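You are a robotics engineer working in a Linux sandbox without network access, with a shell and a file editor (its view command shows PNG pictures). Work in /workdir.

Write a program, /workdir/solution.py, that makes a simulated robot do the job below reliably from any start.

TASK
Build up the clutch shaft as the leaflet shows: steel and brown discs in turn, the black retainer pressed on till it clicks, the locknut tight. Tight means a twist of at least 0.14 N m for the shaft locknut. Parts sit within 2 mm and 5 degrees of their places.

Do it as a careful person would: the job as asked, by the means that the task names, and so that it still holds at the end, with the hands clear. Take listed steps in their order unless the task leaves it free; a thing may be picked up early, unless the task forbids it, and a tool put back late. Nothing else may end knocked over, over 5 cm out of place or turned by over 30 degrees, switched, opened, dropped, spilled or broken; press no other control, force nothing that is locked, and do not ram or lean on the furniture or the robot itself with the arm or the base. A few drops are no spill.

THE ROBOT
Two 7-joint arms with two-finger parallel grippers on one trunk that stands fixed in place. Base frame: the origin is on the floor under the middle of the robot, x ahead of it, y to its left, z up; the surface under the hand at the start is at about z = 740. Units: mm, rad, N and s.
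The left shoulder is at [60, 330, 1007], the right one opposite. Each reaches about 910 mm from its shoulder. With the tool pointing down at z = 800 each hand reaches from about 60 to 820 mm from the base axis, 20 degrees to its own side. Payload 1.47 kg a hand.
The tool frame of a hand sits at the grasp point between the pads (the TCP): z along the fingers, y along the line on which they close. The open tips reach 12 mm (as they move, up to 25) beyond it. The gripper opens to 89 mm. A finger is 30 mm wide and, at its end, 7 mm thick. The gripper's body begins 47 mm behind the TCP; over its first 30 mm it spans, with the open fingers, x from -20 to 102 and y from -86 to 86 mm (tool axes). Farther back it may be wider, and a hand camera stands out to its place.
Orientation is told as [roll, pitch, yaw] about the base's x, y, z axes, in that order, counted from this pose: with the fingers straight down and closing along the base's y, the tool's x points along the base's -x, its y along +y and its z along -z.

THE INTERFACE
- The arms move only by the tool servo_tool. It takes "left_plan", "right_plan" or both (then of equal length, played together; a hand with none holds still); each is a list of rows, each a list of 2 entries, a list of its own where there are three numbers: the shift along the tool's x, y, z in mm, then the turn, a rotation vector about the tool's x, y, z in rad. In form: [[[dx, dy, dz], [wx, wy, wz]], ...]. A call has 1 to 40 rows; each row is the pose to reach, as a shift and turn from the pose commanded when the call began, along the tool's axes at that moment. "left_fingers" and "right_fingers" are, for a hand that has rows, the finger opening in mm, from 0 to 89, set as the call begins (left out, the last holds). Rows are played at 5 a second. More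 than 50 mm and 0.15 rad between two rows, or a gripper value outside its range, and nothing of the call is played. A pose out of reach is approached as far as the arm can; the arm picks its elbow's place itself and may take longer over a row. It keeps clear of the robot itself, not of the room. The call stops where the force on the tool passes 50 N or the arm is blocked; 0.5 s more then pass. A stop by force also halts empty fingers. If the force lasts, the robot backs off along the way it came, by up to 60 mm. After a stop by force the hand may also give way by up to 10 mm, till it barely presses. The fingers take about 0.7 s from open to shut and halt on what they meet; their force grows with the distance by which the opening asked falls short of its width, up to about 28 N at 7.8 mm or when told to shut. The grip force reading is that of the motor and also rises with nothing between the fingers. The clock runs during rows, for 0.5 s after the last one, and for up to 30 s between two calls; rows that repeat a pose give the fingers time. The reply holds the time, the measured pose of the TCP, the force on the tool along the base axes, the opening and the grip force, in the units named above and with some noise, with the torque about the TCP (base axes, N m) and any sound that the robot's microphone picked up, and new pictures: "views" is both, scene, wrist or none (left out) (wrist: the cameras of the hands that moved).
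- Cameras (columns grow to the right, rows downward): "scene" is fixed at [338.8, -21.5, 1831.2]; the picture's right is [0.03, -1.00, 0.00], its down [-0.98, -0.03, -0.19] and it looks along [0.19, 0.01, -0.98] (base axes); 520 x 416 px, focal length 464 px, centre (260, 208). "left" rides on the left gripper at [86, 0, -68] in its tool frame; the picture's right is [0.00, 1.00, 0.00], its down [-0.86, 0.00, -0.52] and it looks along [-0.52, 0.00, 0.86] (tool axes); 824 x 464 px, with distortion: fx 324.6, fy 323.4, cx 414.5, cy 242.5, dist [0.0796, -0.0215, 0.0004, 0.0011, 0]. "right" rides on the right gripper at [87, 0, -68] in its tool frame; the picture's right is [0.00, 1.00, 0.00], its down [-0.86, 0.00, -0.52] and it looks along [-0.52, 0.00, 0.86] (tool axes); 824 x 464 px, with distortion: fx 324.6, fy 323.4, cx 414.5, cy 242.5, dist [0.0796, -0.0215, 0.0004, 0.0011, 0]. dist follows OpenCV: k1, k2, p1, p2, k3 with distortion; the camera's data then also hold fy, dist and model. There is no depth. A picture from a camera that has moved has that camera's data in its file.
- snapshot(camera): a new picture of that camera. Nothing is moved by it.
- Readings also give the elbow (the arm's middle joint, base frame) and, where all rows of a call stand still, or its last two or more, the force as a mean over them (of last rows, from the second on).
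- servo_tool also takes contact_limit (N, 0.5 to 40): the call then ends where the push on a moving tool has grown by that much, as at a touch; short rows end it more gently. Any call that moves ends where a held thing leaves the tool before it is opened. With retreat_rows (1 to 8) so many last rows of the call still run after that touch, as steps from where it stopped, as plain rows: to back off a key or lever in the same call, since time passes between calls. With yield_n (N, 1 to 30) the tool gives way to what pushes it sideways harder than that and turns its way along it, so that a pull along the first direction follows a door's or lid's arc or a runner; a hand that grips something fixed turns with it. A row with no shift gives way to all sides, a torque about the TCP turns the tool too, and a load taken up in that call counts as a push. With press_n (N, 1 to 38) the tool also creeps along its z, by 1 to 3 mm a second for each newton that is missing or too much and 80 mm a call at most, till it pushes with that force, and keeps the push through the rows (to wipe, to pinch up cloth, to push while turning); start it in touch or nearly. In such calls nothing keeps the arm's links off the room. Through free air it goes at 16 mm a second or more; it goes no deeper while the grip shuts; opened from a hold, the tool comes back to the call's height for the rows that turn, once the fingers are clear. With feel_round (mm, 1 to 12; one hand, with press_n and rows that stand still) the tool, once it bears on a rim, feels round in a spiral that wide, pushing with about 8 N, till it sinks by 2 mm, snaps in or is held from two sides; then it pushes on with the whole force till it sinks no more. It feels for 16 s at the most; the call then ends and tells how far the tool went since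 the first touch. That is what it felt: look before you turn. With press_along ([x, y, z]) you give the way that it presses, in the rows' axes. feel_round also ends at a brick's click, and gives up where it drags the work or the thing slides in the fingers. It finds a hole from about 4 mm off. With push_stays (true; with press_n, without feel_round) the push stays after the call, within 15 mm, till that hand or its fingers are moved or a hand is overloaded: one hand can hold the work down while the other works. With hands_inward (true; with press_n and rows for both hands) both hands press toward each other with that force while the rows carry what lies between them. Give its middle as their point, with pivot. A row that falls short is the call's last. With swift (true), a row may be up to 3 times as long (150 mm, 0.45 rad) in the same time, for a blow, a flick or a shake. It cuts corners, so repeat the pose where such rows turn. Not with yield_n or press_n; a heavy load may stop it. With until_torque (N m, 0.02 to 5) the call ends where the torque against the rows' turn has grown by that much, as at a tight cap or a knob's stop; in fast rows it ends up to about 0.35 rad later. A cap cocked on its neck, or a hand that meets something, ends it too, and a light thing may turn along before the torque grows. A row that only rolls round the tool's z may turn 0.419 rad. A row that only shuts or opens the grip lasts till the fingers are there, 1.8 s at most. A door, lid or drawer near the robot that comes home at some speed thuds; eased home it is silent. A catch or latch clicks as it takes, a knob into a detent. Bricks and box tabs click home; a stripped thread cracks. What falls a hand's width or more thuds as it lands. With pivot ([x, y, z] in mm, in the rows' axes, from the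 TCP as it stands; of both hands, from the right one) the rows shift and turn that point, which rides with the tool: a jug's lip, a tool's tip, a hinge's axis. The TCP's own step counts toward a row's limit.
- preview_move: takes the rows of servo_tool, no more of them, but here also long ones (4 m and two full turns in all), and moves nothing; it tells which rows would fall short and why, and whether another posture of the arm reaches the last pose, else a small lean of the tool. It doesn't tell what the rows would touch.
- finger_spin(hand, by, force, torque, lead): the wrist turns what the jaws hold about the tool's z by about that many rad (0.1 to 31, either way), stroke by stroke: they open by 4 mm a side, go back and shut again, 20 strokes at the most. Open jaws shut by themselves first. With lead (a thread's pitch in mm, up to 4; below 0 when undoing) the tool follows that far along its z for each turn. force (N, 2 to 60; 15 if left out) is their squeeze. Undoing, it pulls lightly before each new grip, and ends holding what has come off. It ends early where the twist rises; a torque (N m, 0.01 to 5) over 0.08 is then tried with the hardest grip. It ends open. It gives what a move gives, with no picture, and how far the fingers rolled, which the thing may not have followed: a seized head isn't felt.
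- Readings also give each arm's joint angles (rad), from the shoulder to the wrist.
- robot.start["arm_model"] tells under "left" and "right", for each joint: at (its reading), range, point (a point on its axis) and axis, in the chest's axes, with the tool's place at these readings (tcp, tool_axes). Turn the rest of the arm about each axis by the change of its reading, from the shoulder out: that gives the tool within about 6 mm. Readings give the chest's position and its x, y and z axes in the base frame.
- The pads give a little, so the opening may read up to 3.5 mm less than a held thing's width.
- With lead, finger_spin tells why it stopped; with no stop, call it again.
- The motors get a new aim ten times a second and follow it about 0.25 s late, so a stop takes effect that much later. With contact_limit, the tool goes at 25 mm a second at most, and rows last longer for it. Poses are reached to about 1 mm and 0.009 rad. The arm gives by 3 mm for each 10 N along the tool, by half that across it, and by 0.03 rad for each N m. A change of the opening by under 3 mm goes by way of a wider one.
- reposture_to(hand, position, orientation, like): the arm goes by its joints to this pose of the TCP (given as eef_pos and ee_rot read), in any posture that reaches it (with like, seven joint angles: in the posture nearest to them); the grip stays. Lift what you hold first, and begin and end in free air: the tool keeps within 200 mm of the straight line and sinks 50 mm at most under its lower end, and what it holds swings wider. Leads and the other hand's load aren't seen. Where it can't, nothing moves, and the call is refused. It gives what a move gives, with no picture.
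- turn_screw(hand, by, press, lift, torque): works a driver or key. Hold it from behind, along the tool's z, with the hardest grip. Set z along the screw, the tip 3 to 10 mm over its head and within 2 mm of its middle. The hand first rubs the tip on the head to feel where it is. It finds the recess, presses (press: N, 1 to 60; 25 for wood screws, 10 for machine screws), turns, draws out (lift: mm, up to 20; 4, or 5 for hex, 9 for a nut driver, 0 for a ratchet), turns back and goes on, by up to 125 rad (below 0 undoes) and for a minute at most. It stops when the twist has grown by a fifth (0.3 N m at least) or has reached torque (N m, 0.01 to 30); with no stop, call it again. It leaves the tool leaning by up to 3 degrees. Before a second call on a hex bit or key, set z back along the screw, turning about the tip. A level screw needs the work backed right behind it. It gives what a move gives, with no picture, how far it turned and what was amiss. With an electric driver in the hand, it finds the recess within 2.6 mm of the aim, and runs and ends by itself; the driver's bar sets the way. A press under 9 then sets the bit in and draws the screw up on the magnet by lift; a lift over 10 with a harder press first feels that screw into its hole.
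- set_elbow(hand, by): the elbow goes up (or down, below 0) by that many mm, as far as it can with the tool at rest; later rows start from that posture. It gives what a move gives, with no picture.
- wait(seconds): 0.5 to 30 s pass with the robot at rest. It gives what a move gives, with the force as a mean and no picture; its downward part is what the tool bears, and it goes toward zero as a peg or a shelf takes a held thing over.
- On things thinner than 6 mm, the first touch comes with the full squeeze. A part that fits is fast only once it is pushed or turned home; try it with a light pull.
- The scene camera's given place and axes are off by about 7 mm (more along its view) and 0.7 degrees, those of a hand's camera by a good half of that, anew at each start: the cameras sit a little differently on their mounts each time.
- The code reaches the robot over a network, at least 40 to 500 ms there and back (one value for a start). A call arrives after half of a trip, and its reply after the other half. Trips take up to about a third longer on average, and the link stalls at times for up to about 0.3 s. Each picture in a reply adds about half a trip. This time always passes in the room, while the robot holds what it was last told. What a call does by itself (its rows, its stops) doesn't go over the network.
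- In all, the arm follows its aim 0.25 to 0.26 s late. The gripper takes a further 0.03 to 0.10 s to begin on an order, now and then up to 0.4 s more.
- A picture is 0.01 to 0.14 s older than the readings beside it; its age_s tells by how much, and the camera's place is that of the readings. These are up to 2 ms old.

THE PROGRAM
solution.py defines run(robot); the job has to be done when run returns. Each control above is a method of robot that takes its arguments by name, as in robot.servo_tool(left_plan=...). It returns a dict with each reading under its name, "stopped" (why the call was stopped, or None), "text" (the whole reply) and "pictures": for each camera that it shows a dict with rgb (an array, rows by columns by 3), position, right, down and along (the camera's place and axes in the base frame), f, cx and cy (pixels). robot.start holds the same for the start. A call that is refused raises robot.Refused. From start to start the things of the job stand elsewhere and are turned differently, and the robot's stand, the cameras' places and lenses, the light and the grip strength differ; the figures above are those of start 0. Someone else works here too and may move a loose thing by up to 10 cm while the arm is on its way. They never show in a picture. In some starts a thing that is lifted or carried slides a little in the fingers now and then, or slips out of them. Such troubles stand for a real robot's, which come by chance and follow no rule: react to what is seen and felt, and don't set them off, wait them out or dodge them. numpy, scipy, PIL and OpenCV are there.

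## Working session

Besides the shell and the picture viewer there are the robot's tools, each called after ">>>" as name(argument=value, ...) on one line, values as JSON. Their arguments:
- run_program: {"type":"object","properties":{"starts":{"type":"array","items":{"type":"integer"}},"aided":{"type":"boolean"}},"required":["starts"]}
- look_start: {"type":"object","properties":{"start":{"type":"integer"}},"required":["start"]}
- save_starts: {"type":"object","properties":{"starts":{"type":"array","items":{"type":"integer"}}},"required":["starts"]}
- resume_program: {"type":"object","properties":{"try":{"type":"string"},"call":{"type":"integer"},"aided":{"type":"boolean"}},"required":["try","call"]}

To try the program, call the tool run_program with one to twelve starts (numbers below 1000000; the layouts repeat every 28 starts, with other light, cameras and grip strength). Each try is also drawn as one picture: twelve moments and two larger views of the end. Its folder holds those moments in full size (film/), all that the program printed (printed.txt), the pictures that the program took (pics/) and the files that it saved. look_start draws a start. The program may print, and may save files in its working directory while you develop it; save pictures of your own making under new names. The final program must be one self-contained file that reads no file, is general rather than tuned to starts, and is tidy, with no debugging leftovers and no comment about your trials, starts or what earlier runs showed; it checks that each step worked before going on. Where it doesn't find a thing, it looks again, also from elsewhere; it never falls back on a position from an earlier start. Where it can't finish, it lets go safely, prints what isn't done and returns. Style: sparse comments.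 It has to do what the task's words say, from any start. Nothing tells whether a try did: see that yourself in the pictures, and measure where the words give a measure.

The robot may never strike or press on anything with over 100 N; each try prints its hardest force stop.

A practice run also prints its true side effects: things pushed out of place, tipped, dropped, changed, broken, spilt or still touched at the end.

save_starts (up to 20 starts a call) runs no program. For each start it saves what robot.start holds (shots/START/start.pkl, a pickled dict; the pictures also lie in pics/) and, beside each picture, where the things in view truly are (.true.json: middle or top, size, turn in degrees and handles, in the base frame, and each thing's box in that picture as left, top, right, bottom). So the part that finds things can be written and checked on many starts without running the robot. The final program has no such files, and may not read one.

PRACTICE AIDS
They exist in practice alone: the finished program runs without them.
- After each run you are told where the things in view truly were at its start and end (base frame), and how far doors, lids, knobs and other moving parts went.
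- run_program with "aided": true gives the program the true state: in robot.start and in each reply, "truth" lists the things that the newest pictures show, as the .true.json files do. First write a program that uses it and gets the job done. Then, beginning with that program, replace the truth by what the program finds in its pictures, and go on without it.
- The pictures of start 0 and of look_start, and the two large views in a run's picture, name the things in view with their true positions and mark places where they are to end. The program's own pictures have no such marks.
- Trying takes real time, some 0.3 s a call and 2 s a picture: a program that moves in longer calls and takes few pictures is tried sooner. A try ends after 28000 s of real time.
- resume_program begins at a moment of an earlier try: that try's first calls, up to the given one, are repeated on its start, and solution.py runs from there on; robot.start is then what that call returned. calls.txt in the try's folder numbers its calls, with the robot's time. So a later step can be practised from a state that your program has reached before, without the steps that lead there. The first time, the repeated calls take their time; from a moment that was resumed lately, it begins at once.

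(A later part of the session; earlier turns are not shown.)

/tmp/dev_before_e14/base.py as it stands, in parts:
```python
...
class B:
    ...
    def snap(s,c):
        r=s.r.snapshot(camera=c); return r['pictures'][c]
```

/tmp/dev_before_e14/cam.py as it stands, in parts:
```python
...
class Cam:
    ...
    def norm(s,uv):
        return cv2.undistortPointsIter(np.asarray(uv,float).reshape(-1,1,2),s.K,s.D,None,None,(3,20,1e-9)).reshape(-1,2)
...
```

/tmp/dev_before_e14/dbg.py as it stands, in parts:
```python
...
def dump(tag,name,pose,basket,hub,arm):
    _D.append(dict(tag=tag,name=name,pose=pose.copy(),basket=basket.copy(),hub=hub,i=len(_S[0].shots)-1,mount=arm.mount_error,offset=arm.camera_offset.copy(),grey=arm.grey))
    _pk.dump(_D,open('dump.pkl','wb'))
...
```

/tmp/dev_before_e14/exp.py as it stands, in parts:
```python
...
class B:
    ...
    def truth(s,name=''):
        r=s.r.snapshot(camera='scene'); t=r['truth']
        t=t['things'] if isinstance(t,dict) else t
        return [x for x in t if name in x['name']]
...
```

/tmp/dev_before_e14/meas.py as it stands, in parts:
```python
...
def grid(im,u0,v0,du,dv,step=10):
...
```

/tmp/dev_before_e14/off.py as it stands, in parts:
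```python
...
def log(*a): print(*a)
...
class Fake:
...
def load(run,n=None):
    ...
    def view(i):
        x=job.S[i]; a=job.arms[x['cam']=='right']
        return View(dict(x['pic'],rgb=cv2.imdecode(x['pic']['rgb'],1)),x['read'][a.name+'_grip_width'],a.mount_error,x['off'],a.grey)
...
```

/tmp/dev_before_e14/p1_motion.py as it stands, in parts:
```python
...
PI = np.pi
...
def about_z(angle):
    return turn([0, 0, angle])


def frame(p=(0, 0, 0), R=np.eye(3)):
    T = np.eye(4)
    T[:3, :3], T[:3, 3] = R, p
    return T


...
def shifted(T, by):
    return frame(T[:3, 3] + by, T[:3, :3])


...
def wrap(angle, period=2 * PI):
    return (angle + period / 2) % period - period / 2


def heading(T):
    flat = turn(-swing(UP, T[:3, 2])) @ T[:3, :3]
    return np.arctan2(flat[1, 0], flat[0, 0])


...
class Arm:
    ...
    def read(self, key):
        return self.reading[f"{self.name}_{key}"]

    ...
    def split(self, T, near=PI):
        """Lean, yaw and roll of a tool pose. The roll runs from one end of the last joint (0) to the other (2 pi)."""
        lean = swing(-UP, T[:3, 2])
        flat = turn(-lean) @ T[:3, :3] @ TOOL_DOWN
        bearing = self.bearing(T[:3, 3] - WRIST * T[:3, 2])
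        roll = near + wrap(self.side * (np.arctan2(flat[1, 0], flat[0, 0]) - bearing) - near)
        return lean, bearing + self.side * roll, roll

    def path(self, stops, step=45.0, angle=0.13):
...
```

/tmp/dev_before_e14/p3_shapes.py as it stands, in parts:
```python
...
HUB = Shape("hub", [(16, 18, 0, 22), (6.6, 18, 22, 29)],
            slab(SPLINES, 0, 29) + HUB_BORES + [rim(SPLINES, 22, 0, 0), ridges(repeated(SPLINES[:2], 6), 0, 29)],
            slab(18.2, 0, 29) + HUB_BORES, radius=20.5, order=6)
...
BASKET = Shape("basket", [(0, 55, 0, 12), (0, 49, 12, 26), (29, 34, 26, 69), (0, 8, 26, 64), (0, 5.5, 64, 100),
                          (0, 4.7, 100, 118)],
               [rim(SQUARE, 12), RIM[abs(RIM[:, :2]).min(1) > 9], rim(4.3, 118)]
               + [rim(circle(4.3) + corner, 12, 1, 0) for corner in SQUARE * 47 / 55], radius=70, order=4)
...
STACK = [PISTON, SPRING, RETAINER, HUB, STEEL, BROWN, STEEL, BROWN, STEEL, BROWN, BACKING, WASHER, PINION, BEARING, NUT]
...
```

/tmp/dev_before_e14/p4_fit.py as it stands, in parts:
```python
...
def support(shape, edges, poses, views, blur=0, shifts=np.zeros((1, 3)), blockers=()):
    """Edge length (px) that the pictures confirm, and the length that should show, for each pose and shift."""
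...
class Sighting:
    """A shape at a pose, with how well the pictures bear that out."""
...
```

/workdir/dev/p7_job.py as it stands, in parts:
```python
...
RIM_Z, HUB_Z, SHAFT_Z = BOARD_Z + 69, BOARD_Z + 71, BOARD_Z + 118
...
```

```bash
cd /workdir; grep -E "hub|askew|misfit|STEP|MISHAP|seated|KEEP|heights|rim|unhook" runs/035_start60/log.txt | cut -c1-170 | head -120
```

```text
KEEP 10 call 0
STEP brown disc 0
  hover hub [ 555.72 -118.3   808.5 ] tilt 0 yaw -30 m 0.09 | err [ 0.72  1.7  -0.5 ] true tilt 0 dyaw 5.8
   basket [-0.69 -0.49] hub [-0.68 -0.82] was [ 0.01 -0.37]
   misfit [ 1.32 -0.65] 0.1
   basket [-2.63 -0.51] hub [-2.67 -0.91] was [-1.91 -0.3 ]
   misfit [-0.65 -0.71] 0.0
   basket [-1.84  0.67] hub [-1.94  0.25] was [-1.4   0.76]
   misfit [0.11 0.46] -0.1
   rim 825.9
MISHAP the brown disc is not on its seat
STEP brown disc 1
  hover hub [ 555.52 -118.98  808.5 ] tilt 0 yaw -33 m 0.56 | err [ 0.52  1.02 -0.5 ] true tilt 0 dyaw -1.2
   basket [-0.74 -0.49] hub [-0.77 -0.8 ] was [-0.63 -0.16]
   misfit [-0.76 -0.64] -0.2
   basket [0.02 0.02] hub [-0.06 -0.03] was [0.25 0.53]
   misfit [-0.02 -0.  ] -0.2
   rim 825.8
MISHAP the brown disc is not on its seat
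STEP brown disc 2
   unhook [ 2.64 -3.51 -0.  ] 827.2
   unhooked 820.7
MISHAP the brown disc could not be gripped where it lay
STEP brown disc 3
   unhook [-2.03  5.7  -0.  ] 827.5
   unhooked 820.4
MISHAP the brown disc could not be gripped where it lay
STEP brown disc 4
   unhook [ 2.57 -3.16 -0.  ] 828.3
   unhooked 821.1
MISHAP the brown disc could not be gripped where it lay
STEP brown disc 5
   unhook [-5.76  7.39 -0.  ] 829.9
   unhooked 820.6
MISHAP the brown disc could not be gripped where it lay
STEP brown disc 6
   unhook [ 7.98 -3.78 -0.  ] 832.1
   unhooked 827.9
MISHAP the brown disc could not be gripped where it lay
STEP brown disc 7
   unhook [ 8.6  -3.88 -0.  ] 832.2
   unhooked 824.6
MISHAP the brown disc could not be gripped where it lay
STEP brown disc 8
   unhook [ 2.44 -0.   -0.  ] 820.6
   unhooked 818.8
MISHAP the brown disc could not be gripped where it lay
STEP brown disc 9
   rim 821.1
   heights [1.1  1.51]
   heights [1.5  2.01]
  hover hub [ 555.57 -119.38  808.5 ] tilt 0 yaw -33 m 0.41 | err [ 0.57  0.62 -0.5 ] true tilt 0 dyaw -1.3
  seated brown disc [ 555.93 -119.86  797.3 ] tilt 0 yaw -26 m 0.40 | err [0.93 0.14 0.3 ] true tilt 0 dyaw 0.6
   askew [ 3.51 -3.4  -2.33]
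  hover hub [ 555.41 -118.53  808.5 ] tilt 0 yaw -33 m 0.13 | err [ 0.41  1.47 -0.5 ] true tilt 0 dyaw 1.7
  seated brown disc [ 555.57 -118.76  797.3 ] tilt 0 yaw -44 m 0.18 | err [0.57 1.24 0.3 ] true tilt 0 dyaw -14.7
   askew [-13.8   -3.4    9.13]
  hover hub [ 555.41 -118.53  808.5 ] tilt 0 yaw -33 m 0.23 | err [-0.59  0.47 -0.5 ] true tilt 0 dyaw -8.3
  seated brown disc [ 555.17 -118.67  797.3 ] tilt 0 yaw -38 m 0.23 | err [0.17 1.33 0.3 ] true tilt 0 dyaw -9.4
   askew [-8.53 -3.4   9.13]
  hover hub [ 555.41 -118.53  808.5 ] tilt 0 yaw -33 m 0.27 | err [ 0.41  1.47 -0.5 ] true tilt 0 dyaw -15.3
  seated brown disc [ 555.53 -118.69  797.3 ] tilt 0 yaw -32 m 0.28 | err [-0.47  0.31  0.3 ] true tilt 0 dyaw -7.2
   askew [-2.31 -3.4   9.13]
  hover hub [ 555.41 -118.53  808.5 ] tilt 0 yaw -33 m 0.24 | err [ 0.41  0.47 -0.5 ] true tilt 0 dyaw -24.3
  seated brown disc [ 555.32 -118.53  797.3 ] tilt 0 yaw -27 m 0.21 | err [0.32 0.47 0.3 ] true tilt 0 dyaw -11.7
   askew [ 3.21 -3.4  -2.33]
  hover hub [ 555.88 -118.84  808.5 ] tilt 0 yaw -9 m 0.39 | err [-0.12  0.16 -0.5 ] true tilt 0 dyaw 2.0
  seated brown disc [ 555.63 -119.5   797.3 ] tilt 0 yaw -16 m 0.36 | err [ 0.63 -0.5   0.3 ] true tilt 0 dyaw -1.0
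   askew [ 13.92  20.87 -26.6 ]
  hover hub [ 555.76 -118.72  808.5 ] tilt 0 yaw 14 m 0.31 | err [-0.24  0.28 -0.5 ] true tilt 0 dyaw -3.1
  seated brown disc [ 556.33 -118.59  797.3 ] tilt 0 yaw 23 m 0.26 | err [0.33 0.41 0.3 ] true tilt 0 dyaw -1.3
   askew [ -7.42 -16.25  21.98]
  hover hub [ 555.41 -118.53  808.5 ] tilt 0 yaw 14 m 0.19 | err [ 0.41  1.47 -0.5 ] true tilt 0 dyaw -23.1
  seated brown disc [ 555.6  -118.61  797.3 ] tilt 0 yaw 14 m 0.13 | err [-0.4   0.39  0.3 ] true tilt 0 dyaw -16.0
   askew [-16.15 -16.25  21.98]
  hover hub [ 555.41 -118.53  808.5 ] tilt 0 yaw 14 m 0.26 | err [ 0.41  1.47 -0.5 ] true tilt 0 dyaw 15.9
  seated brown disc [ 555.38 -118.25  797.3 ] tilt 0 yaw 20 m 0.15 | err [0.38 0.75 0.3 ] true tilt 0 dyaw 28.3
   askew [ -9.77 -16.25  21.98]
  hover hub [ 555.41 -118.53  808.5 ] tilt 0 yaw 14 m 0.20 | err [ 0.41  1.47 -0.5 ] true tilt 0 dyaw -3.1
  seated brown disc [ 555.59 -118.53  797.3 ] tilt 0 yaw 6 m 0.21 | err [0.59 1.47 0.3 ] true tilt 0 dyaw -4.7
   askew [-23.79 -16.25  21.98]
  hover hub [ 555.41 -118.53  808.5 ] tilt 0 yaw 14 m 0.12 | err [ 0.41  1.47 -0.5 ] true tilt 0 dyaw -26.1
  seated brown disc [ 555.34 -118.3   797.3 ] tilt 0 yaw 7 m 0.19 | err [-0.66  1.7   0.3 ] true tilt 0 dyaw -27.4
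   askew [-23.53 -16.25  21.98]
  hover hub [ 555.41 -118.53  808.5 ] tilt 0 yaw 14 m 0.21 | err [ 0.41  1.47 -0.5 ] true tilt 0 dyaw 13.9
  seated brown disc [ 555.56 -118.18  797.3 ] tilt 0 yaw 20 m 0.19 | err [0.56 0.82 0.3 ] true tilt 0 dyaw 27.4
   askew [ -9.72 -16.25  21.98]
KEEP 9 call 427
STEP steel disc 0
  hover hub [ 556.03 -119.3   808.5 ] tilt 0 yaw 19 m 0.49 | err [ 0.03  0.7  -0.5 ] true tilt 0 dyaw -1.3
   basket [0.42 0.  ] hub [0.86 0.04] was [0.5  0.32]
   misfit [0.64 2.02] 0.2
   basket [-0.4  -1.98] hub [-0.01 -1.63] was [-0.22 -1.52]
   misfit [-0.21  0.19] -0.3
   rim 820.5
   heights [-0.2 -0.4]
```

```bash
cd /workdir; grep -E -B1 "hover hub" runs/035_start60/log.txt | grep -E "pic|hover" | cut -c1-140; cat dev/sv.py; cat dev/p2_camera.py
```

```text
  hover basket [ 555.72 -118.3   811.  ] tilt 0 yaw 0 m 0.46 | err [0.72 1.7  0.  ] true tilt 0 dyaw 0.2
  hover hub [ 555.72 -118.3   808.5 ] tilt 0 yaw -30 m 0.09 | err [ 0.72  1.7  -0.5 ] true tilt 0 dyaw 5.8
  hover basket [ 555.41 -118.53  811.  ] tilt 0 yaw 0 m 0.51 | err [0.41 1.47 0.  ] true tilt 0 dyaw 0.1
  hover hub [ 555.52 -118.98  808.5 ] tilt 0 yaw -33 m 0.56 | err [ 0.52  1.02 -0.5 ] true tilt 0 dyaw -1.2
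      #323 pic 67 right
  hover hub [ 555.57 -119.38  808.5 ] tilt 0 yaw -33 m 0.41 | err [ 0.57  0.62 -0.5 ] true tilt 0 dyaw -1.3
      #332 pic 68 right
  hover hub [ 555.41 -118.53  808.5 ] tilt 0 yaw -33 m 0.13 | err [ 0.41  1.47 -0.5 ] true tilt 0 dyaw 1.7
      #341 pic 69 right
  hover hub [ 555.41 -118.53  808.5 ] tilt 0 yaw -33 m 0.23 | err [-0.59  0.47 -0.5 ] true tilt 0 dyaw -8.3
      #350 pic 70 right
  hover hub [ 555.41 -118.53  808.5 ] tilt 0 yaw -33 m 0.27 | err [ 0.41  1.47 -0.5 ] true tilt 0 dyaw -15.3
      #359 pic 71 right
  hover hub [ 555.41 -118.53  808.5 ] tilt 0 yaw -33 m 0.24 | err [ 0.41  0.47 -0.5 ] true tilt 0 dyaw -24.3
      #368 pic 72 right
  hover hub [ 555.88 -118.84  808.5 ] tilt 0 yaw -9 m 0.39 | err [-0.12  0.16 -0.5 ] true tilt 0 dyaw 2.0
      #377 pic 73 right
  hover hub [ 555.76 -118.72  808.5 ] tilt 0 yaw 14 m 0.31 | err [-0.24  0.28 -0.5 ] true tilt 0 dyaw -3.1
      #386 pic 74 right
  hover hub [ 555.41 -118.53  808.5 ] tilt 0 yaw 14 m 0.19 | err [ 0.41  1.47 -0.5 ] true tilt 0 dyaw -23.1
      #395 pic 75 right
  hover hub [ 555.41 -118.53  808.5 ] tilt 0 yaw 14 m 0.26 | err [ 0.41  1.47 -0.5 ] true tilt 0 dyaw 15.9
      #404 pic 76 right
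  hover hub [ 555.41 -118.53  808.5 ] tilt 0 yaw 14 m 0.20 | err [ 0.41  1.47 -0.5 ] true tilt 0 dyaw -3.1
      #413 pic 77 right
  hover hub [ 555.41 -118.53  808.5 ] tilt 0 yaw 14 m 0.12 | err [ 0.41  1.47 -0.5 ] true tilt 0 dyaw -26.1
      #422 pic 78 right
  hover hub [ 555.41 -118.53  808.5 ] tilt 0 yaw 14 m 0.21 | err [ 0.41  1.47 -0.5 ] true tilt 0 dyaw 13.9
  hover basket [ 555.71 -118.69  811.  ] tilt 0 yaw 0 m 0.51 | err [0.71 1.31 0.  ] true tilt 0 dyaw 0.1
  hover hub [ 556.03 -119.3   808.5 ] tilt 0 yaw 19 m 0.49 | err [ 0.03  0.7  -0.5 ] true tilt 0 dyaw -1.3
# sv.py RUN centre(x,y,z|B) radius idx...  -> crops
from data import *
d=sys.argv[1]; S=pickle.load(open(f'/workdir/runs/{d}/shots.pkl','rb')); c=np.array(eval(sys.argv[2]),float); r=float(sys.argv[3]); ims=[]
for i in sys.argv[4:]:
    x=S[int(i)]; p=dict(x['pic']); p['rgb']=cv2.imdecode(p['rgb'],1); v=View(p,0,np.zeros(6))
    im=crop(v,c,r,380,gamma=.7); cv2.putText(im,i,(4,16),0,.6,(255,255,0),2); ims.append(im)
    print(i,[(t['name'].split()[-2:],t['centre'],t.get('yaw'),t.get('tilt')) for t in x['truth'] or [] if 'size' in t and np.linalg.norm((t['centre']-c)[:2])<r])
montage(ims,min(3,len(ims)))


# ---------------------------------------------------------------- cameras

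class View:
    """One picture of a hand camera, with the pose of the tool that took it."""

    MOUNT = frame([86.5, 0, -68.35], turn([0, -0.5438, 0]) @ about_z(PI / 2))

    def __init__(self, picture, opening, mount_error, offset=0.0, grey=0.0):
        self.rgb, self.opening, self.grey = np.ascontiguousarray(picture["rgb"]), opening, grey
        self.K = np.array([[picture["f"], 0, picture["cx"]],
                           [0, picture.get("fy", picture["f"]), picture["cy"]], [0, 0, 1]], float)
        self.dist = np.array(picture.get("dist", np.zeros(5)), float)
        axes = np.array([picture["right"], picture["down"], picture["along"]]).T
        self.given = frame(np.add(picture["position"], offset), Rotation.from_matrix(axes).as_matrix())
        self.tool = self.given @ inverse(self.MOUNT)
        self.fields = {}
        self.remount(mount_error)

    def remount(self, error):
        self.pose = self.given @ frame(error[:3], turn(error[3:]))
        self.eye, self.axes = self.pose[:3, 3], self.pose[:3, :3]

    def project(self, points):
        q = (np.asarray(points, float) - self.eye) @ self.axes
        depth = np.maximum(q[..., 2], 1e-3)
        x, y = np.clip(q[..., 0] / depth, -1.8, 1.8), np.clip(q[..., 1] / depth, -1.3, 1.3)
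        k1, k2, p1, p2, k3 = self.dist
        r = x * x + y * y
        g = 1 + r * (k1 + r * (k2 + r * k3))
        u = x * g + 2 * p1 * x * y + p2 * (r + 2 * x * x)
        v = y * g + p1 * (r + 2 * y * y) + 2 * p2 * x * y
        return np.stack([self.K[0, 0] * u + self.K[0, 2], self.K[1, 1] * v + self.K[1, 2]], -1)

    def normalised(self, pixels):
        flat = cv2.undistortPointsIter(np.asarray(pixels, float).reshape(-1, 1, 2), self.K, self.dist,
                                       None, None, (cv2.TERM_CRITERIA_COUNT, 15, 0)).reshape(-1, 2)
        return np.c_[flat, np.ones(len(flat))]

    def on_level(self, pixels, z):
        rays = self.normalised(pixels) @ self.axes.T
        return self.eye + rays * ((z - self.eye[2]) / np.minimum(rays[:, 2], -1e-3))[:, None]

    def sample(self, image, pixels):
        shape = pixels.shape[:-1]
        flat = pixels.reshape(-1, 2).astype(np.float32)
        grid = np.resize(flat, (-(-len(flat) // 1024), 1024, 2))
        values = cv2.remap(image, grid, None, cv2.INTER_LINEAR)
        return values.reshape(-1, *image.shape[2:])[:len(flat)].reshape(shape + image.shape[2:])

    def scale(self, point):
        """Pixels for each mm at a point."""
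        return self.K[0, 0] / max((point - self.eye) @ self.axes[:, 2], 30)

    def gradient(self, blur):
        """Slopes along x and y of the brightness and of the warmth of the colour."""
        red, green, blue = np.log(self.rgb.astype(np.float32) + 25).transpose(2, 0, 1)
        layers = [cv2.GaussianBlur(layer, (0, 0), blur * wider)
                  for layer, wider in (((red + green + blue) / 3, 1), ((red - blue) * 0.8, 1.2))]
        return np.dstack([cv2.Scharr(layer, -1, *order, scale=blur / 25) for layer in layers for order in ((1, 0), (0, 1))])

    def edge_field(self, blur):
        """Edges as vectors of their doubled angle, about 1 long whatever their contrast."""
        slopes = self.gradient(max(blur, 0.8))
        x, y = slopes[..., ::2], slopes[..., 1::2]
        energy = (slopes ** 2).sum(2)
        norm = 0.7 * (energy + cv2.GaussianBlur(energy, (0, 0), 2.5 + 1.4 * blur) + 0.009 ** 2)
        field = np.dstack([(x * x - y * y).sum(2), 2 * (x * y).sum(2)]) * (self.clear / norm)[..., None]
        return cv2.GaussianBlur(field, (0, 0), np.clip(blur, 0.4, 2.5))

    def stored(self, make, blur, pixels):
        """Samples a field that is kept as 16-bit integers, to save memory."""
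        if (make.__name__, blur) not in self.fields:
            self.fields[make.__name__, blur] = np.round(make(blur) * 1e4).astype(np.int16)
        return self.sample(self.fields[make.__name__, blur], pixels) * np.float32(1e-4)

    def slopes(self, blur, pixels):
        return self.stored(self.gradient, 0.8 * 1.35 ** min(round(np.log(max(blur, 0.8) / 0.8) / 0.3), 7), pixels)

    def edges(self, blur, pixels):
        return self.stored(self.edge_field, round(2 * blur) / 2 if blur < 2 else min(round(blur), 6), pixels)

    def colours(self, pixels):
        """Logarithms of green, and of red and blue over green, against the grey of the table."""
        red, green, blue = np.moveaxis(np.log(self.sample(self.rgb, pixels) + 8.0), -1, 0)
        return np.stack([green, red - green, blue - green], -1) - self.grey

    @cached_property
    def features(self):
        sift = cv2.SIFT_create(2500, contrastThreshold=0.01, enable_precise_upscale=True)
        keys, codes = sift.detectAndCompute(cv2.cvtColor(self.rgb, cv2.COLOR_RGB2GRAY),
                                            cv2.erode(self.clear, np.ones((15, 15))))
        if not keys:
            return [], []
        return self.normalised([key.pt for key in keys]), np.sqrt(codes / codes.sum(1, keepdims=True))

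    @cached_property
    def clear(self):
        """1 where the fingers are not in the way."""
        mask = np.zeros(self.rgb.shape[:2], np.uint8)
        mask[5:-3, 3:-3] = 1
        half, tip = self.opening / 2, tip_reach(self.opening)
        finger = [(half, tip), (half + 7, tip), (half, tip - 50), (half + 17, tip - 45)]
        link = [(half + 4, tip - 36), (half + 20, tip - 38), (half + 26, tip - 50), (half + 4, -60), (55, -60)]
        for side, (section, width) in product((-1, 1), ((finger, 15), (link, 13))):
            corners = [(x, side * y, z) for x in (-width, width) for y, z in section]
            hull = cv2.convexHull(np.round(self.project(apply(self.tool, corners))).astype(np.int32))
            cv2.fillConvexPoly(mask, hull, 0)
            cv2.polylines(mask, [hull], True, 0, 3)
        return mask


def match_views(views):
    """Features seen in two pictures: the numbers of the two views, the two rays, and a weight."""
    seen = [(n, *view.features) for n, view in enumerate(views) if len(view.features[0]) > 10]
    rows = [np.zeros((0, 9))]
    for (a, rays_a, codes_a), (b, rays_b, codes_b) in combinations(seen, 2):
        likeness = codes_a @ codes_b.T
        best, gaps = likeness.argmax(1), np.sqrt(np.maximum(2 + 2 * np.partition(-likeness, 1)[:, :2], 0))
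        good = (gaps[:, 0] < 0.75 * gaps[:, 1]) & (likeness.argmax(0)[best] == np.arange(len(best)))
        if good.sum() > 4 and np.linalg.norm(views[a].eye - views[b].eye) > 15:
            rows.append(np.c_[np.tile([a, b, (1 + good.sum() / 40) ** -0.5], (good.sum(), 1)),
                              rays_a[good], rays_b[best[good]]])
    rows = np.concatenate(rows)
    return rows[:, 0].astype(int), rows[:, 1].astype(int), rows[:, 3:6], rows[:, 6:], rows[:, 2]


def calibrate(views):
    """Finds how the camera really sits on its hand. Returns that, and the matched features as points in space."""
    a, b, rays_a, rays_b, weight = match_views(views)
    given, scale = np.array([view.given for view in views]), np.array([4, 4, 4, 0.006, 0.006, 0.006])

    def meet(error):
        poses = given @ frame(error[:3], turn(error[3:]))
        p, q = (np.einsum("nij,nj->ni", poses[k, :3, :3], unit(rays)) for k, rays in ((a, rays_a), (b, rays_b)))
        base, normal = poses[b, :3, 3] - poses[a, :3, 3], np.cross(p, q)
        spread = np.linalg.norm(np.c_[np.cross(base, p), np.cross(base, q)], axis=1)
        reach = (np.cross(base, q) * normal).sum(1) / np.maximum((normal ** 2).sum(1), 1e-9)
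        gap = views[0].K[0, 0] * (base * normal).sum(1) / spread
        return gap, poses[a, :3, 3] + p * reach[:, None], np.linalg.norm(normal, axis=1) * np.sign(reach)

    def misses(error):
        gap, points, parallax = meet(error)
        return np.r_[gap, (points[:, 2] - BOARD_Z) * parallax / 2]

    def cost(error):
        return weights @ np.log1p((misses(error) / 0.4) ** 2) + 0.2 * ((error / scale) ** 2).sum()

    def solve(error):
        for softness in (2.0, 0.8, 0.4):
            for _ in range(6):
                miss = misses(error)
                J = np.stack([(misses(error + 0.01 * e) - miss) / 0.01 for e in np.diag(scale)], 1)
                w = weights / (softness ** 2 + miss ** 2)
                pull = J.T @ (w * miss) + 0.2 * error / scale
                error = error - scale * np.linalg.solve(J.T @ (J * w[:, None]) + 0.2 * np.eye(6), pull)
        return error

    gap, points, parallax = meet(np.zeros(6))
    usable = (abs(gap) < 15) & (parallax > 0) & (points[:, 2] > TABLE_Z - 50)
    if usable.sum() < 40:
        raise Mishap("a hand camera sees too little to be calibrated")
    weights = np.r_[usable * weight, 0 * weight]
    error = min(map(solve, np.r_[np.zeros((1, 6)), np.diag(scale), -np.diag(scale)]), key=cost)
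    # The features on the board then fix the height.
    gap, points, parallax = meet(error)
    weights = np.r_[usable * weight, ((abs(gap) < 0.8) & (parallax > 0.15) & (abs(points[:, 2] - BOARD_Z) < 5)) * weight]
    error = solve(error)
    for view in views:
        view.remount(error)
    gap, points, parallax = meet(error)
    return error, points[(abs(gap) < 0.8) & (parallax > 0.15)]
```

```bash
cd /workdir/dev; python sv.py 035_start60 555,-120,815 42 67 68 69 70 72 73 | cut -c1-250
```

```text
67 [(['clutch', 'piston'], [555.0, -120.0, 793.0], -112.0, 0), (['splined', 'hub'], [555.0, -120.0, 809.0], 28.0, 0), (['steel', 'disc'], [555.0, -120.0, 794.0], -90.0, 0), (['sintered', 'disc'], [555.0, -120.0, 797.0], -147.0, 0), (['clutch', 'baske
68 [(['clutch', 'piston'], [555.0, -120.0, 793.0], -112.0, 0), (['splined', 'hub'], [555.0, -120.0, 809.0], 25.0, 0), (['steel', 'disc'], [555.0, -119.0, 794.0], -90.0, 0), (['sintered', 'disc'], [555.0, -120.0, 797.0], -149.0, 0), (['clutch', 'baske
69 [(['clutch', 'piston'], [555.0, -120.0, 793.0], -112.0, 0), (['splined', 'hub'], [556.0, -119.0, 809.0], 35.0, 0), (['steel', 'disc'], [555.0, -119.0, 794.0], -90.0, 0), (['sintered', 'disc'], [555.0, -120.0, 797.0], -149.0, 0), (['clutch', 'baske
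70 [(['clutch', 'piston'], [555.0, -120.0, 793.0], -112.0, 0), (['splined', 'hub'], [555.0, -120.0, 809.0], 42.0, 0), (['steel', 'disc'], [555.0, -119.0, 794.0], -90.0, 0), (['sintered', 'disc'], [556.0, -119.0, 797.0], -145.0, 0), (['clutch', 'baske
72 [(['clutch', 'piston'], [555.0, -120.0, 793.0], -112.0, 0), (['splined', 'hub'], [556.0, -119.0, 809.0], 49.0, 0), (['steel', 'disc'], [555.0, -119.0, 794.0], -90.0, 0), (['sintered', 'disc'], [555.0, -119.0, 797.0], -135.0, 0), (['clutch', 'baske
73 [(['clutch', 'piston'], [555.0, -120.0, 793.0], -112.0, 0), (['splined', 'hub'], [556.0, -119.0, 809.0], 17.0, 0), (['steel', 'disc'], [555.0, -119.0, 794.0], -90.0, 0), (['sintered', 'disc'], [556.0, -119.0, 797.0], -156.0, 0), (['clutch', 'baske
```

View /workdir/dev/m.png

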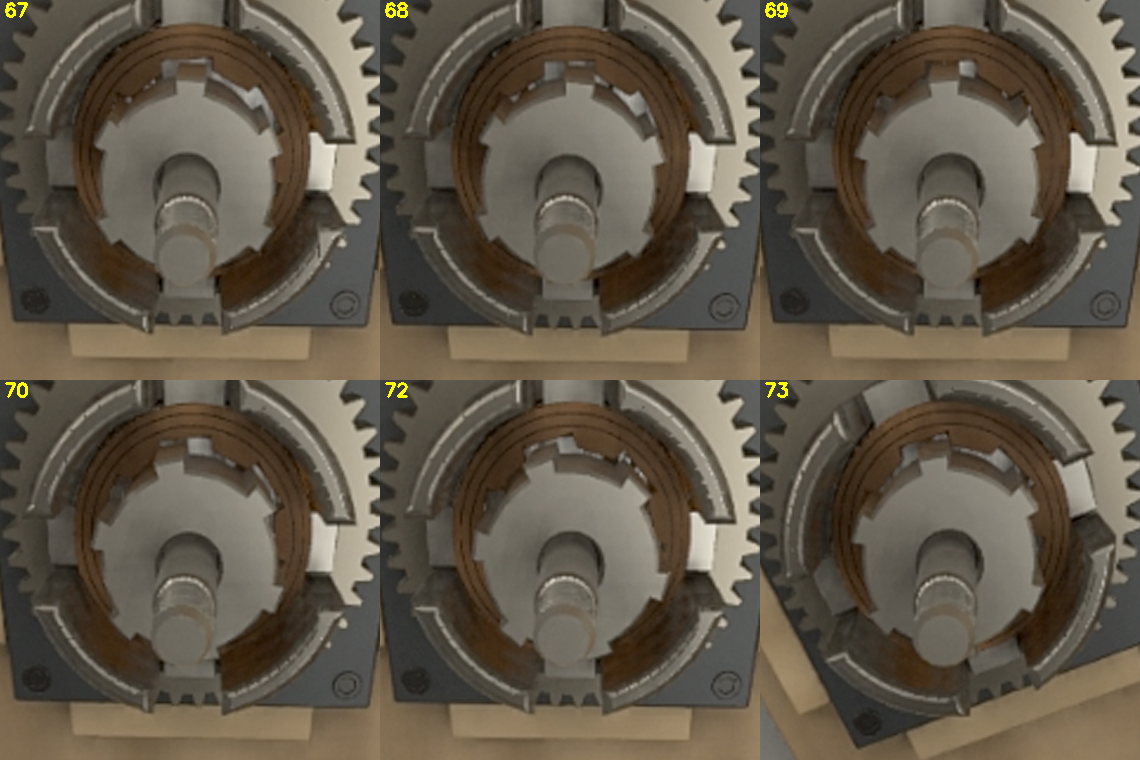

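```bash
cd /workdir/dev; cat > t_hub.py <<'E'
from off import *
import sys
def cases(run):
    L=open(f'/workdir/runs/{run}/log.txt').read().split('\n'); pic=None; basket=None; out=[]; held=False
    D={d['i']:d for d in (pickle.load(open(f'/workdir/runs/{run}/dump.pkl','rb')) if os.path.exists(f'/workdir/runs/{run}/dump.pkl') else []) if d['tag']=='hand'}
    for l in L:
        m=re.search(r' pic (\d+) ',l)
        if m: pic=int(m.group(1))
        m=re.search(r'(hover|survey) basket \[(.*?)\] tilt \d+ yaw (\S+)',l)
        if m: basket=frame(np.array(m.group(2).split(),float),about_z(np.radians(float(m.group(3)))))
        m=re.search(r'hover hub \[(.*?)\] tilt \d+ yaw (\S+) m (\S+).*dyaw (\S+)',l)
        if m: out.append((pic,basket,float(m.group(2)),float(m.group(3)),float(m.group(4)),D.get(pic)))
    return out
def fit(view,basket,blockers):
    blockers=[*blockers,(BASKET.rings,basket)]
    poses=np.array([frame([*basket[:2,3],HUB_Z-HUB.height/2],about_z(a)) for a in np.arange(0,PI/3,0.05)])
    steps=np.arange(-2.4,2.5,0.6); shifts=grid(steps,steps).reshape(-1,3)
    found,exp=support(HUB,HUB.edges,poses,[view],0.35,shifts,blockers)
    k,n=np.unravel_index(found.argmax(),found.shape); start=shifted(poses[k],shifts[n])
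    T=snap(HUB,HUB.edges,start,[view],(0.8,0.6,0.4),blockers,(start,np.eye(3),[0.5,0.5,0.01,1e-4,1e-4,0.2]))
    return Sighting(HUB,T,[view],blockers)
if __name__=='__main__':
  for run in sys.argv[1:]:
    job=load(run)
    for pic,basket,yaw,m,dyaw,d in cases(run):
        basket=job.basket if basket is None else basket
        v=job.view(pic); t=job.truth(pic,HUB)
        if not t: continue
        bl=[([s for s in STACK if s.name==d['name']][0].rings,v.tool@d['pose'])] if d else []
        s=fit(v,basket,bl)
        print(run,pic,'held' if d else 'free',f"old m {m:.2f} dyaw {dyaw:5.1f} | new m {s.match:.2f} dyaw {np.degrees(wrap(heading(s.pose)-np.radians(t[0]['yaw']),PI/3)):5.1f}",(s.place-basket[:3,3])[:2],round(s.length))
E
OMP_NUM_THREADS=1 python t_hub.py 035_start60 033_start60 2>&1 | tail -40
```

```text
035_start60 6 held old m 0.09 dyaw   5.8 | new m 0.47 dyaw   0.0 [-0.39 -2.49] 393
035_start60 16 held old m 0.56 dyaw  -1.2 | new m 0.56 dyaw  -1.1 [-0.08 -0.65] 371
035_start60 67 free old m 0.41 dyaw  -1.3 | new m 0.50 dyaw   1.1 [ 0.01 -1.84] 424
035_start60 68 free old m 0.13 dyaw   1.7 | new m 0.49 dyaw  -0.1 [ 0.24 -2.24] 423
035_start60 69 free old m 0.23 dyaw  -8.3 | new m 0.48 dyaw  -1.1 [ 0.88 -2.1 ] 425
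035_start60 70 free old m 0.27 dyaw -15.3 | new m 0.54 dyaw   1.1 [ 0.56 -1.78] 424
035_start60 71 free old m 0.24 dyaw -24.3 | new m 0.49 dyaw  -0.5 [ 0.45 -1.98] 433
035_start60 72 free old m 0.39 dyaw   2.0 | new m 0.50 dyaw  -1.0 [ 0.9  -1.55] 434
035_start60 73 free old m 0.31 dyaw  -3.1 | new m 0.56 dyaw  -0.5 [ 0.57 -1.78] 430
035_start60 74 free old m 0.19 dyaw -23.1 | new m 0.49 dyaw  -0.4 [ 0.57 -2.12] 441
035_start60 75 free old m 0.26 dyaw  15.9 | new m 0.52 dyaw  -1.4 [-0.06 -2.02] 433
035_start60 76 free old m 0.20 dyaw  -3.1 | new m 0.55 dyaw  -0.4 [-0.03 -2.49] 428
035_start60 77 free old m 0.12 dyaw -26.1 | new m 0.53 dyaw  -1.5 [ 0.5  -2.75] 435
035_start60 78 free old m 0.21 dyaw  13.9 | new m 0.52 dyaw  -0.3 [ 0.4 -1.8] 429
035_start60 82 held old m 0.49 dyaw  -1.3 | new m 0.50 dyaw  -1.1 [ 0.38 -0.68] 385
033_start60 39 held old m 0.48 dyaw  -0.4 | new m 0.48 dyaw   0.8 [ 0.68 -0.75] 380
033_start60 40 free old m 0.43 dyaw  -0.2 | new m 0.34 dyaw   2.0 [ 0.6  -0.79] 480
033_start60 44 held old m 0.57 dyaw   0.2 | new m 0.61 dyaw  -0.5 [-1.25 -0.68] 381
033_start60 45 free old m 0.17 dyaw  -2.8 | new m 0.35 dyaw   1.4 [-1.85 -0.98] 477
033_start60 46 free old m 0.28 dyaw  -3.8 | new m 0.33 dyaw  -0.1 [-2.18 -0.82] 486
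033_start60 47 free old m 0.13 dyaw  -7.5 | new m 0.36 dyaw   0.8 [-2.24 -0.94] 478
033_start60 48 free old m 0.10 dyaw  -8.8 | new m 0.33 dyaw  -0.4 [-2.75 -1.16] 495
```

```bash
cd /workdir; awk '/STEP brown disc 1/,/STEP brown disc 2/' runs/035_start60/log.txt | tail -42 | cut -c1-210
```

```text
      #59 528s r servo [571.9, -111.8, 923.3] [-0.005, -0.248, -2.735] F [0.1, 0.2, -0.3] w 88.3 0.0 q [ 0.17  0.56  0.32 -0.15  0.09] 
      #60 pic 12 right
  shaft brown disc [ 556.19 -117.43  824.87] tilt 6 yaw 41 m 0.64 | err [ 0.19 -0.43  1.87] true tilt 6 dyaw 0.1
      #62 535s r servo [330.7, -449.5, 1020.0] [0.0, 0.002, -0.995] F [0.1, -0.3, 0.6] w 88.3 0.1 q [-0.18 -0.65 -0.18 -0.11 -2.45] 
      #64 538s l servo [536.0, -74.8, 936.6] [0.0, 0.0, 2.012] F [-0.3, -1.3, -0.2] w 88.9 0.1 q [ 0.89  0.57 -0.26  0.15 -0.51] 
      #65 pic 13 left
      #67 541s l servo [510.5, -29.0, 899.5] [-0.447, 0.415, 1.534] F [-0.8, 0.5, 0.2] w 88.9 0.1 q [ 0.76  0.18 -0.05  0.35 -1.14] 
      #68 pic 14 left
  close brown disc [ 556.34 -117.04  824.13] tilt 5 yaw 41 m 0.59 | err [ 0.34 -0.04  1.13] true tilt 6 dyaw -0.0
  plan left 1.72 True 69.2 [-0.07  0.   -1.    0.    0.   19.97]
      #70 544s l servo [556.1, -114.9, 889.2] [-0.002, 0.024, 1.503] F [-0.9, -0.1, -0.9] w 68.7 0.1 q [ 0.83  0.76 -0.17  0.15 -0.98] 
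      #71 pic 15 left
  before brown disc [ 556.29 -117.16  823.9 ] tilt 6 yaw 41 m 0.54 | err [ 0.29 -0.16  0.9 ] true tilt 6 dyaw -0.2
      #72 545s l servo [556.7, -115.4, 866.3] [0.004, 0.033, 1.503] F [-0.2, -0.2, 0.9] w 68.7 0.0 q [ 0.83  0.78 -0.16  0.16 -0.99] 
      #73 547s l servo [555.9, -116.5, 838.5] [0.007, 0.037, 1.496] F [0.3, 1.0, 0.5] w 68.7 0.3 q [ 0.82  0.81 -0.15  0.16 -1.  ] 
      #74 549s l servo [557.3, -117.7, 843.7] [0.002, 0.038, 1.496] F [0.6, -0.2, 6.1] w 55.5 27.1 q [ 0.82  0.81 -0.15  0.16 -1.  ] 
      #75 551s l servo [556.2, -116.3, 896.1] [0.007, 0.037, 1.496] F [-0.8, -0.3, -1.6] w 55.5 27.9 q [ 0.81  0.76 -0.15  0.14 -0.99] 
      #77 553s l servo [555.2, -120.7, 903.2] [0.001, -0.07, 1.306] F [-0.2, -0.4, 0.0] w 55.5 28.6 q [ 0.84  0.83 -0.14  0.04 -1.11] 
      #78 pic 16 left
  in hand 0 [0.66 0.66 0.29 0.17] moved [ 0.01  0.01 -0.    0.69 -0.22 -0.02] brown disc [ 555.88 -118.76  883.31] tilt 1 yaw 28 m 0.66 | err [0.88 0.24 0.31] true tilt 1 dyaw -0.2
  hover basket [ 555.41 -118.53  811.  ] tilt 0 yaw 0 m 0.51 | err [0.41 1.47 0.  ] true tilt 0 dyaw 0.1
  hover hub [ 555.52 -118.98  808.5 ] tilt 0 yaw -33 m 0.56 | err [ 0.52  1.02 -0.5 ] true tilt 0 dyaw -1.2
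      #80 554s l servo [554.4, -120.1, 895.6] [0.005, -0.061, 1.288] F [0.9, 0.1, -1.2] w 55.5 27.4 q [ 0.83  0.83 -0.13  0.05 -1.13] 
      #81 559s l servo [555.5, -120.1, 845.5] [0.005, -0.061, 1.29] F [0.1, 0.6, -0.8] w 55.5 28.4 q [ 0.83  0.86 -0.13  0.04 -1.12] 
      #82 pic 17 left
   basket [-0.74 -0.49] hub [-0.77 -0.8 ] was [-0.63 -0.16]
   misfit [-0.76 -0.64] -0.2
      #83 560s l servo [554.6, -120.7, 845.4] [0.005, -0.063, 1.29] F [0.0, -0.1, -1.4] w 55.5 27.3 q [ 0.83  0.86 -0.12  0.04 -1.12] 
      #84 pic 18 left
   basket [0.02 0.02] hub [-0.06 -0.03] was [0.25 0.53]
   misfit [-0.02 -0.  ] -0.2
      #85 562s l servo [554.6, -120.4, 844.2] [0.006, -0.061, 1.29] F [0.1, -0.6, 0.8] w 55.5 28.0 q [ 0.83  0.86 -0.12  0.04 -1.12] stopped in row 4 (left hand): touch
   foot 823.0 w 55.5 tips 821.1
      #86 564s l servo [554.6, -120.5, 844.2] [0.006, -0.061, 1.29] F [1.0, -0.1, 0.2] w 61.9 0.1 q [ 0.83  0.86 -0.12  0.04 -1.12] 
      #87 565s l servo [554.6, -120.5, 844.2] [0.006, -0.061, 1.29] F [-0.1, -0.5, 0.4] w 61.9 0.0 q [ 0.83  0.86 -0.12  0.04 -1.12] 
      #88 566s l servo [554.7, -120.4, 907.4] [0.006, -0.061, 1.29] F [0.2, 0.3, -0.4] w 61.9 0.0 q [ 0.82  0.82 -0.12  0.03 -1.12] 
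      #90 568s l servo [554.9, -118.7, 907.6] [0.003, -0.004, 1.042] F [-0.2, -0.1, 0.6] w 39.9 0.0 q [ 0.77  0.78 -0.05  0.04 -1.38] 
      #91 573s l servo [555.7, -119.0, 849.9] [0.003, -0.004, 1.044] F [0.7, 0.1, 1.4] w 40.1 0.4 q [ 0.76  0.82 -0.04  0.03 -1.38] stopped in row 25 (left hand): touch
      #92 575s l servo [554.7, -117.6, 907.3] [0.001, -0.004, 1.044] F [-0.9, 0.1, -1.0] w 40.0 0.0 q [ 0.76  0.77 -0.03  0.02 -1.37] 
   rim 825.8
MISHAP the brown disc is not on its seat
STEP brown disc 2
```

```bash
cd /workdir/dev; python - <<'E'
import pickle,numpy as np
S=pickle.load(open('/workdir/runs/035_start60/shots.pkl','rb'))
for i in range(5,23):
    print(i,S[i]['n'],S[i]['read']['right_eef_pos'],[(t['name'].split()[-2:],t['centre'],t.get('yaw'),t.get('tilt')) for t in S[i]['truth'] or [] if 'size' in t and np.linalg.norm((np.array(t['centre'])-[555,-120,0])[:2])<20 and any(k in t['name'] for k in ('hub','sinter','basket'))])
E
```

```text
5 22 [559.3, -120.2, 888.9] [(['splined', 'hub'], [556.0, -120.0, 809.0], 30.0, 0), (['sintered', 'disc'], [557.0, -120.0, 822.0], -101.0, 10), (['clutch', 'basket'], [555.0, -120.0, 811.0], -90.0, 0)]
6 29 [555.3, -116.0, 904.6] [(['splined', 'hub'], [555.0, -120.0, 809.0], 24.0, 0), (['sintered', 'disc'], [555.0, -119.0, 885.0], -158.0, 1), (['clutch', 'basket'], [555.0, -120.0, 811.0], -90.0, 0)]
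7 33 [554.4, -113.9, 845.8] [(['splined', 'hub'], [555.0, -120.0, 809.0], 24.0, 0), (['sintered', 'disc'], [555.0, -116.0, 826.0], -139.0, 1), (['clutch', 'basket'], [555.0, -120.0, 811.0], -90.0, 0)]
8 40 [556.1, -114.2, 845.7] [(['splined', 'hub'], [555.0, -120.0, 809.0], 24.0, 0), (['sintered', 'disc'], [557.0, -116.0, 826.0], -139.0, 2), (['clutch', 'basket'], [555.0, -120.0, 811.0], -90.0, 0)]
9 42 [555.3, -115.1, 845.4] [(['splined', 'hub'], [555.0, -120.0, 809.0], 24.0, 0), (['sintered', 'disc'], [556.0, -117.0, 825.0], -139.0, 1), (['clutch', 'basket'], [555.0, -120.0, 811.0], -90.0, 0)]
10 53 [556.9, -167.2, 938.4] [(['splined', 'hub'], [555.0, -120.0, 809.0], 24.0, 0), (['sintered', 'disc'], [556.0, -117.0, 823.0], -139.0, 6), (['clutch', 'basket'], [555.0, -120.0, 811.0], -90.0, 0)]
11 57 [555.8, -111.2, 924.7] [(['splined', 'hub'], [555.0, -120.0, 809.0], 24.0, 0), (['sintered', 'disc'], [556.0, -117.0, 823.0], -139.0, 6), (['clutch', 'basket'], [555.0, -120.0, 811.0], -90.0, 0)]
12 60 [571.9, -111.8, 923.3] [(['splined', 'hub'], [555.0, -120.0, 809.0], 24.0, 0), (['sintered', 'disc'], [556.0, -117.0, 823.0], -139.0, 6), (['clutch', 'basket'], [555.0, -120.0, 811.0], -90.0, 0)]
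13 65 [330.7, -450.0, 1020.1] [(['splined', 'hub'], [555.0, -120.0, 809.0], 24.0, 0), (['sintered', 'disc'], [556.0, -117.0, 823.0], -139.0, 6), (['clutch', 'basket'], [555.0, -120.0, 811.0], -90.0, 0)]
14 68 [330.8, -449.8, 1020.1] [(['splined', 'hub'], [555.0, -120.0, 809.0], 24.0, 0), (['sintered', 'disc'], [556.0, -117.0, 823.0], -139.0, 6), (['clutch', 'basket'], [555.0, -120.0, 811.0], -90.0, 0)]
15 71 [330.5, -450.1, 1020.3] [(['splined', 'hub'], [555.0, -120.0, 809.0], 24.0, 0), (['sintered', 'disc'], [556.0, -117.0, 823.0], -139.0, 6), (['clutch', 'basket'], [555.0, -120.0, 811.0], -90.0, 0)]
16 78 [330.5, -449.9, 1020.3] [(['splined', 'hub'], [555.0, -120.0, 809.0], 28.0, 0), (['sintered', 'disc'], [555.0, -119.0, 883.0], -152.0, 1), (['clutch', 'basket'], [555.0, -120.0, 811.0], -90.0, 0)]
17 82 [330.5, -449.9, 1020.3] [(['splined', 'hub'], [555.0, -120.0, 809.0], 28.0, 0), (['sintered', 'disc'], [556.0, -119.0, 826.0], -153.0, 0), (['clutch', 'basket'], [555.0, -120.0, 811.0], -90.0, 0)]
18 84 [330.5, -449.9, 1020.3] [(['splined', 'hub'], [555.0, -120.0, 809.0], 28.0, 0), (['sintered', 'disc'], [555.0, -119.0, 825.0], -153.0, 0), (['clutch', 'basket'], [555.0, -120.0, 811.0], -90.0, 0)]
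19 95 [330.6, -449.8, 1020.3] [(['splined', 'hub'], [555.0, -120.0, 809.0], 28.0, 0), (['sintered', 'disc'], [554.0, -118.0, 816.0], -152.0, 26), (['clutch', 'basket'], [555.0, -120.0, 811.0], -90.0, 0)]
20 98 [330.5, -449.8, 1020.3] [(['splined', 'hub'], [555.0, -120.0, 809.0], 28.0, 0), (['sintered', 'disc'], [554.0, -118.0, 816.0], -152.0, 26), (['clutch', 'basket'], [555.0, -120.0, 811.0], -90.0, 0)]
21 101 [330.6, -449.9, 1020.3] [(['splined', 'hub'], [555.0, -120.0, 809.0], 28.0, 0), (['sintered', 'disc'], [554.0, -118.0, 816.0], -152.0, 26), (['clutch', 'basket'], [555.0, -120.0, 811.0], -90.0, 0)]
22 106 [554.0, -124.3, 917.3] [(['splined', 'hub'], [555.0, -120.0, 809.0], 28.0, 0), (['sintered', 'disc'], [554.0, -118.0, 816.0], -152.0, 26), (['clutch', 'basket'], [555.0, -120.0, 811.0], -90.0, 0)]
```

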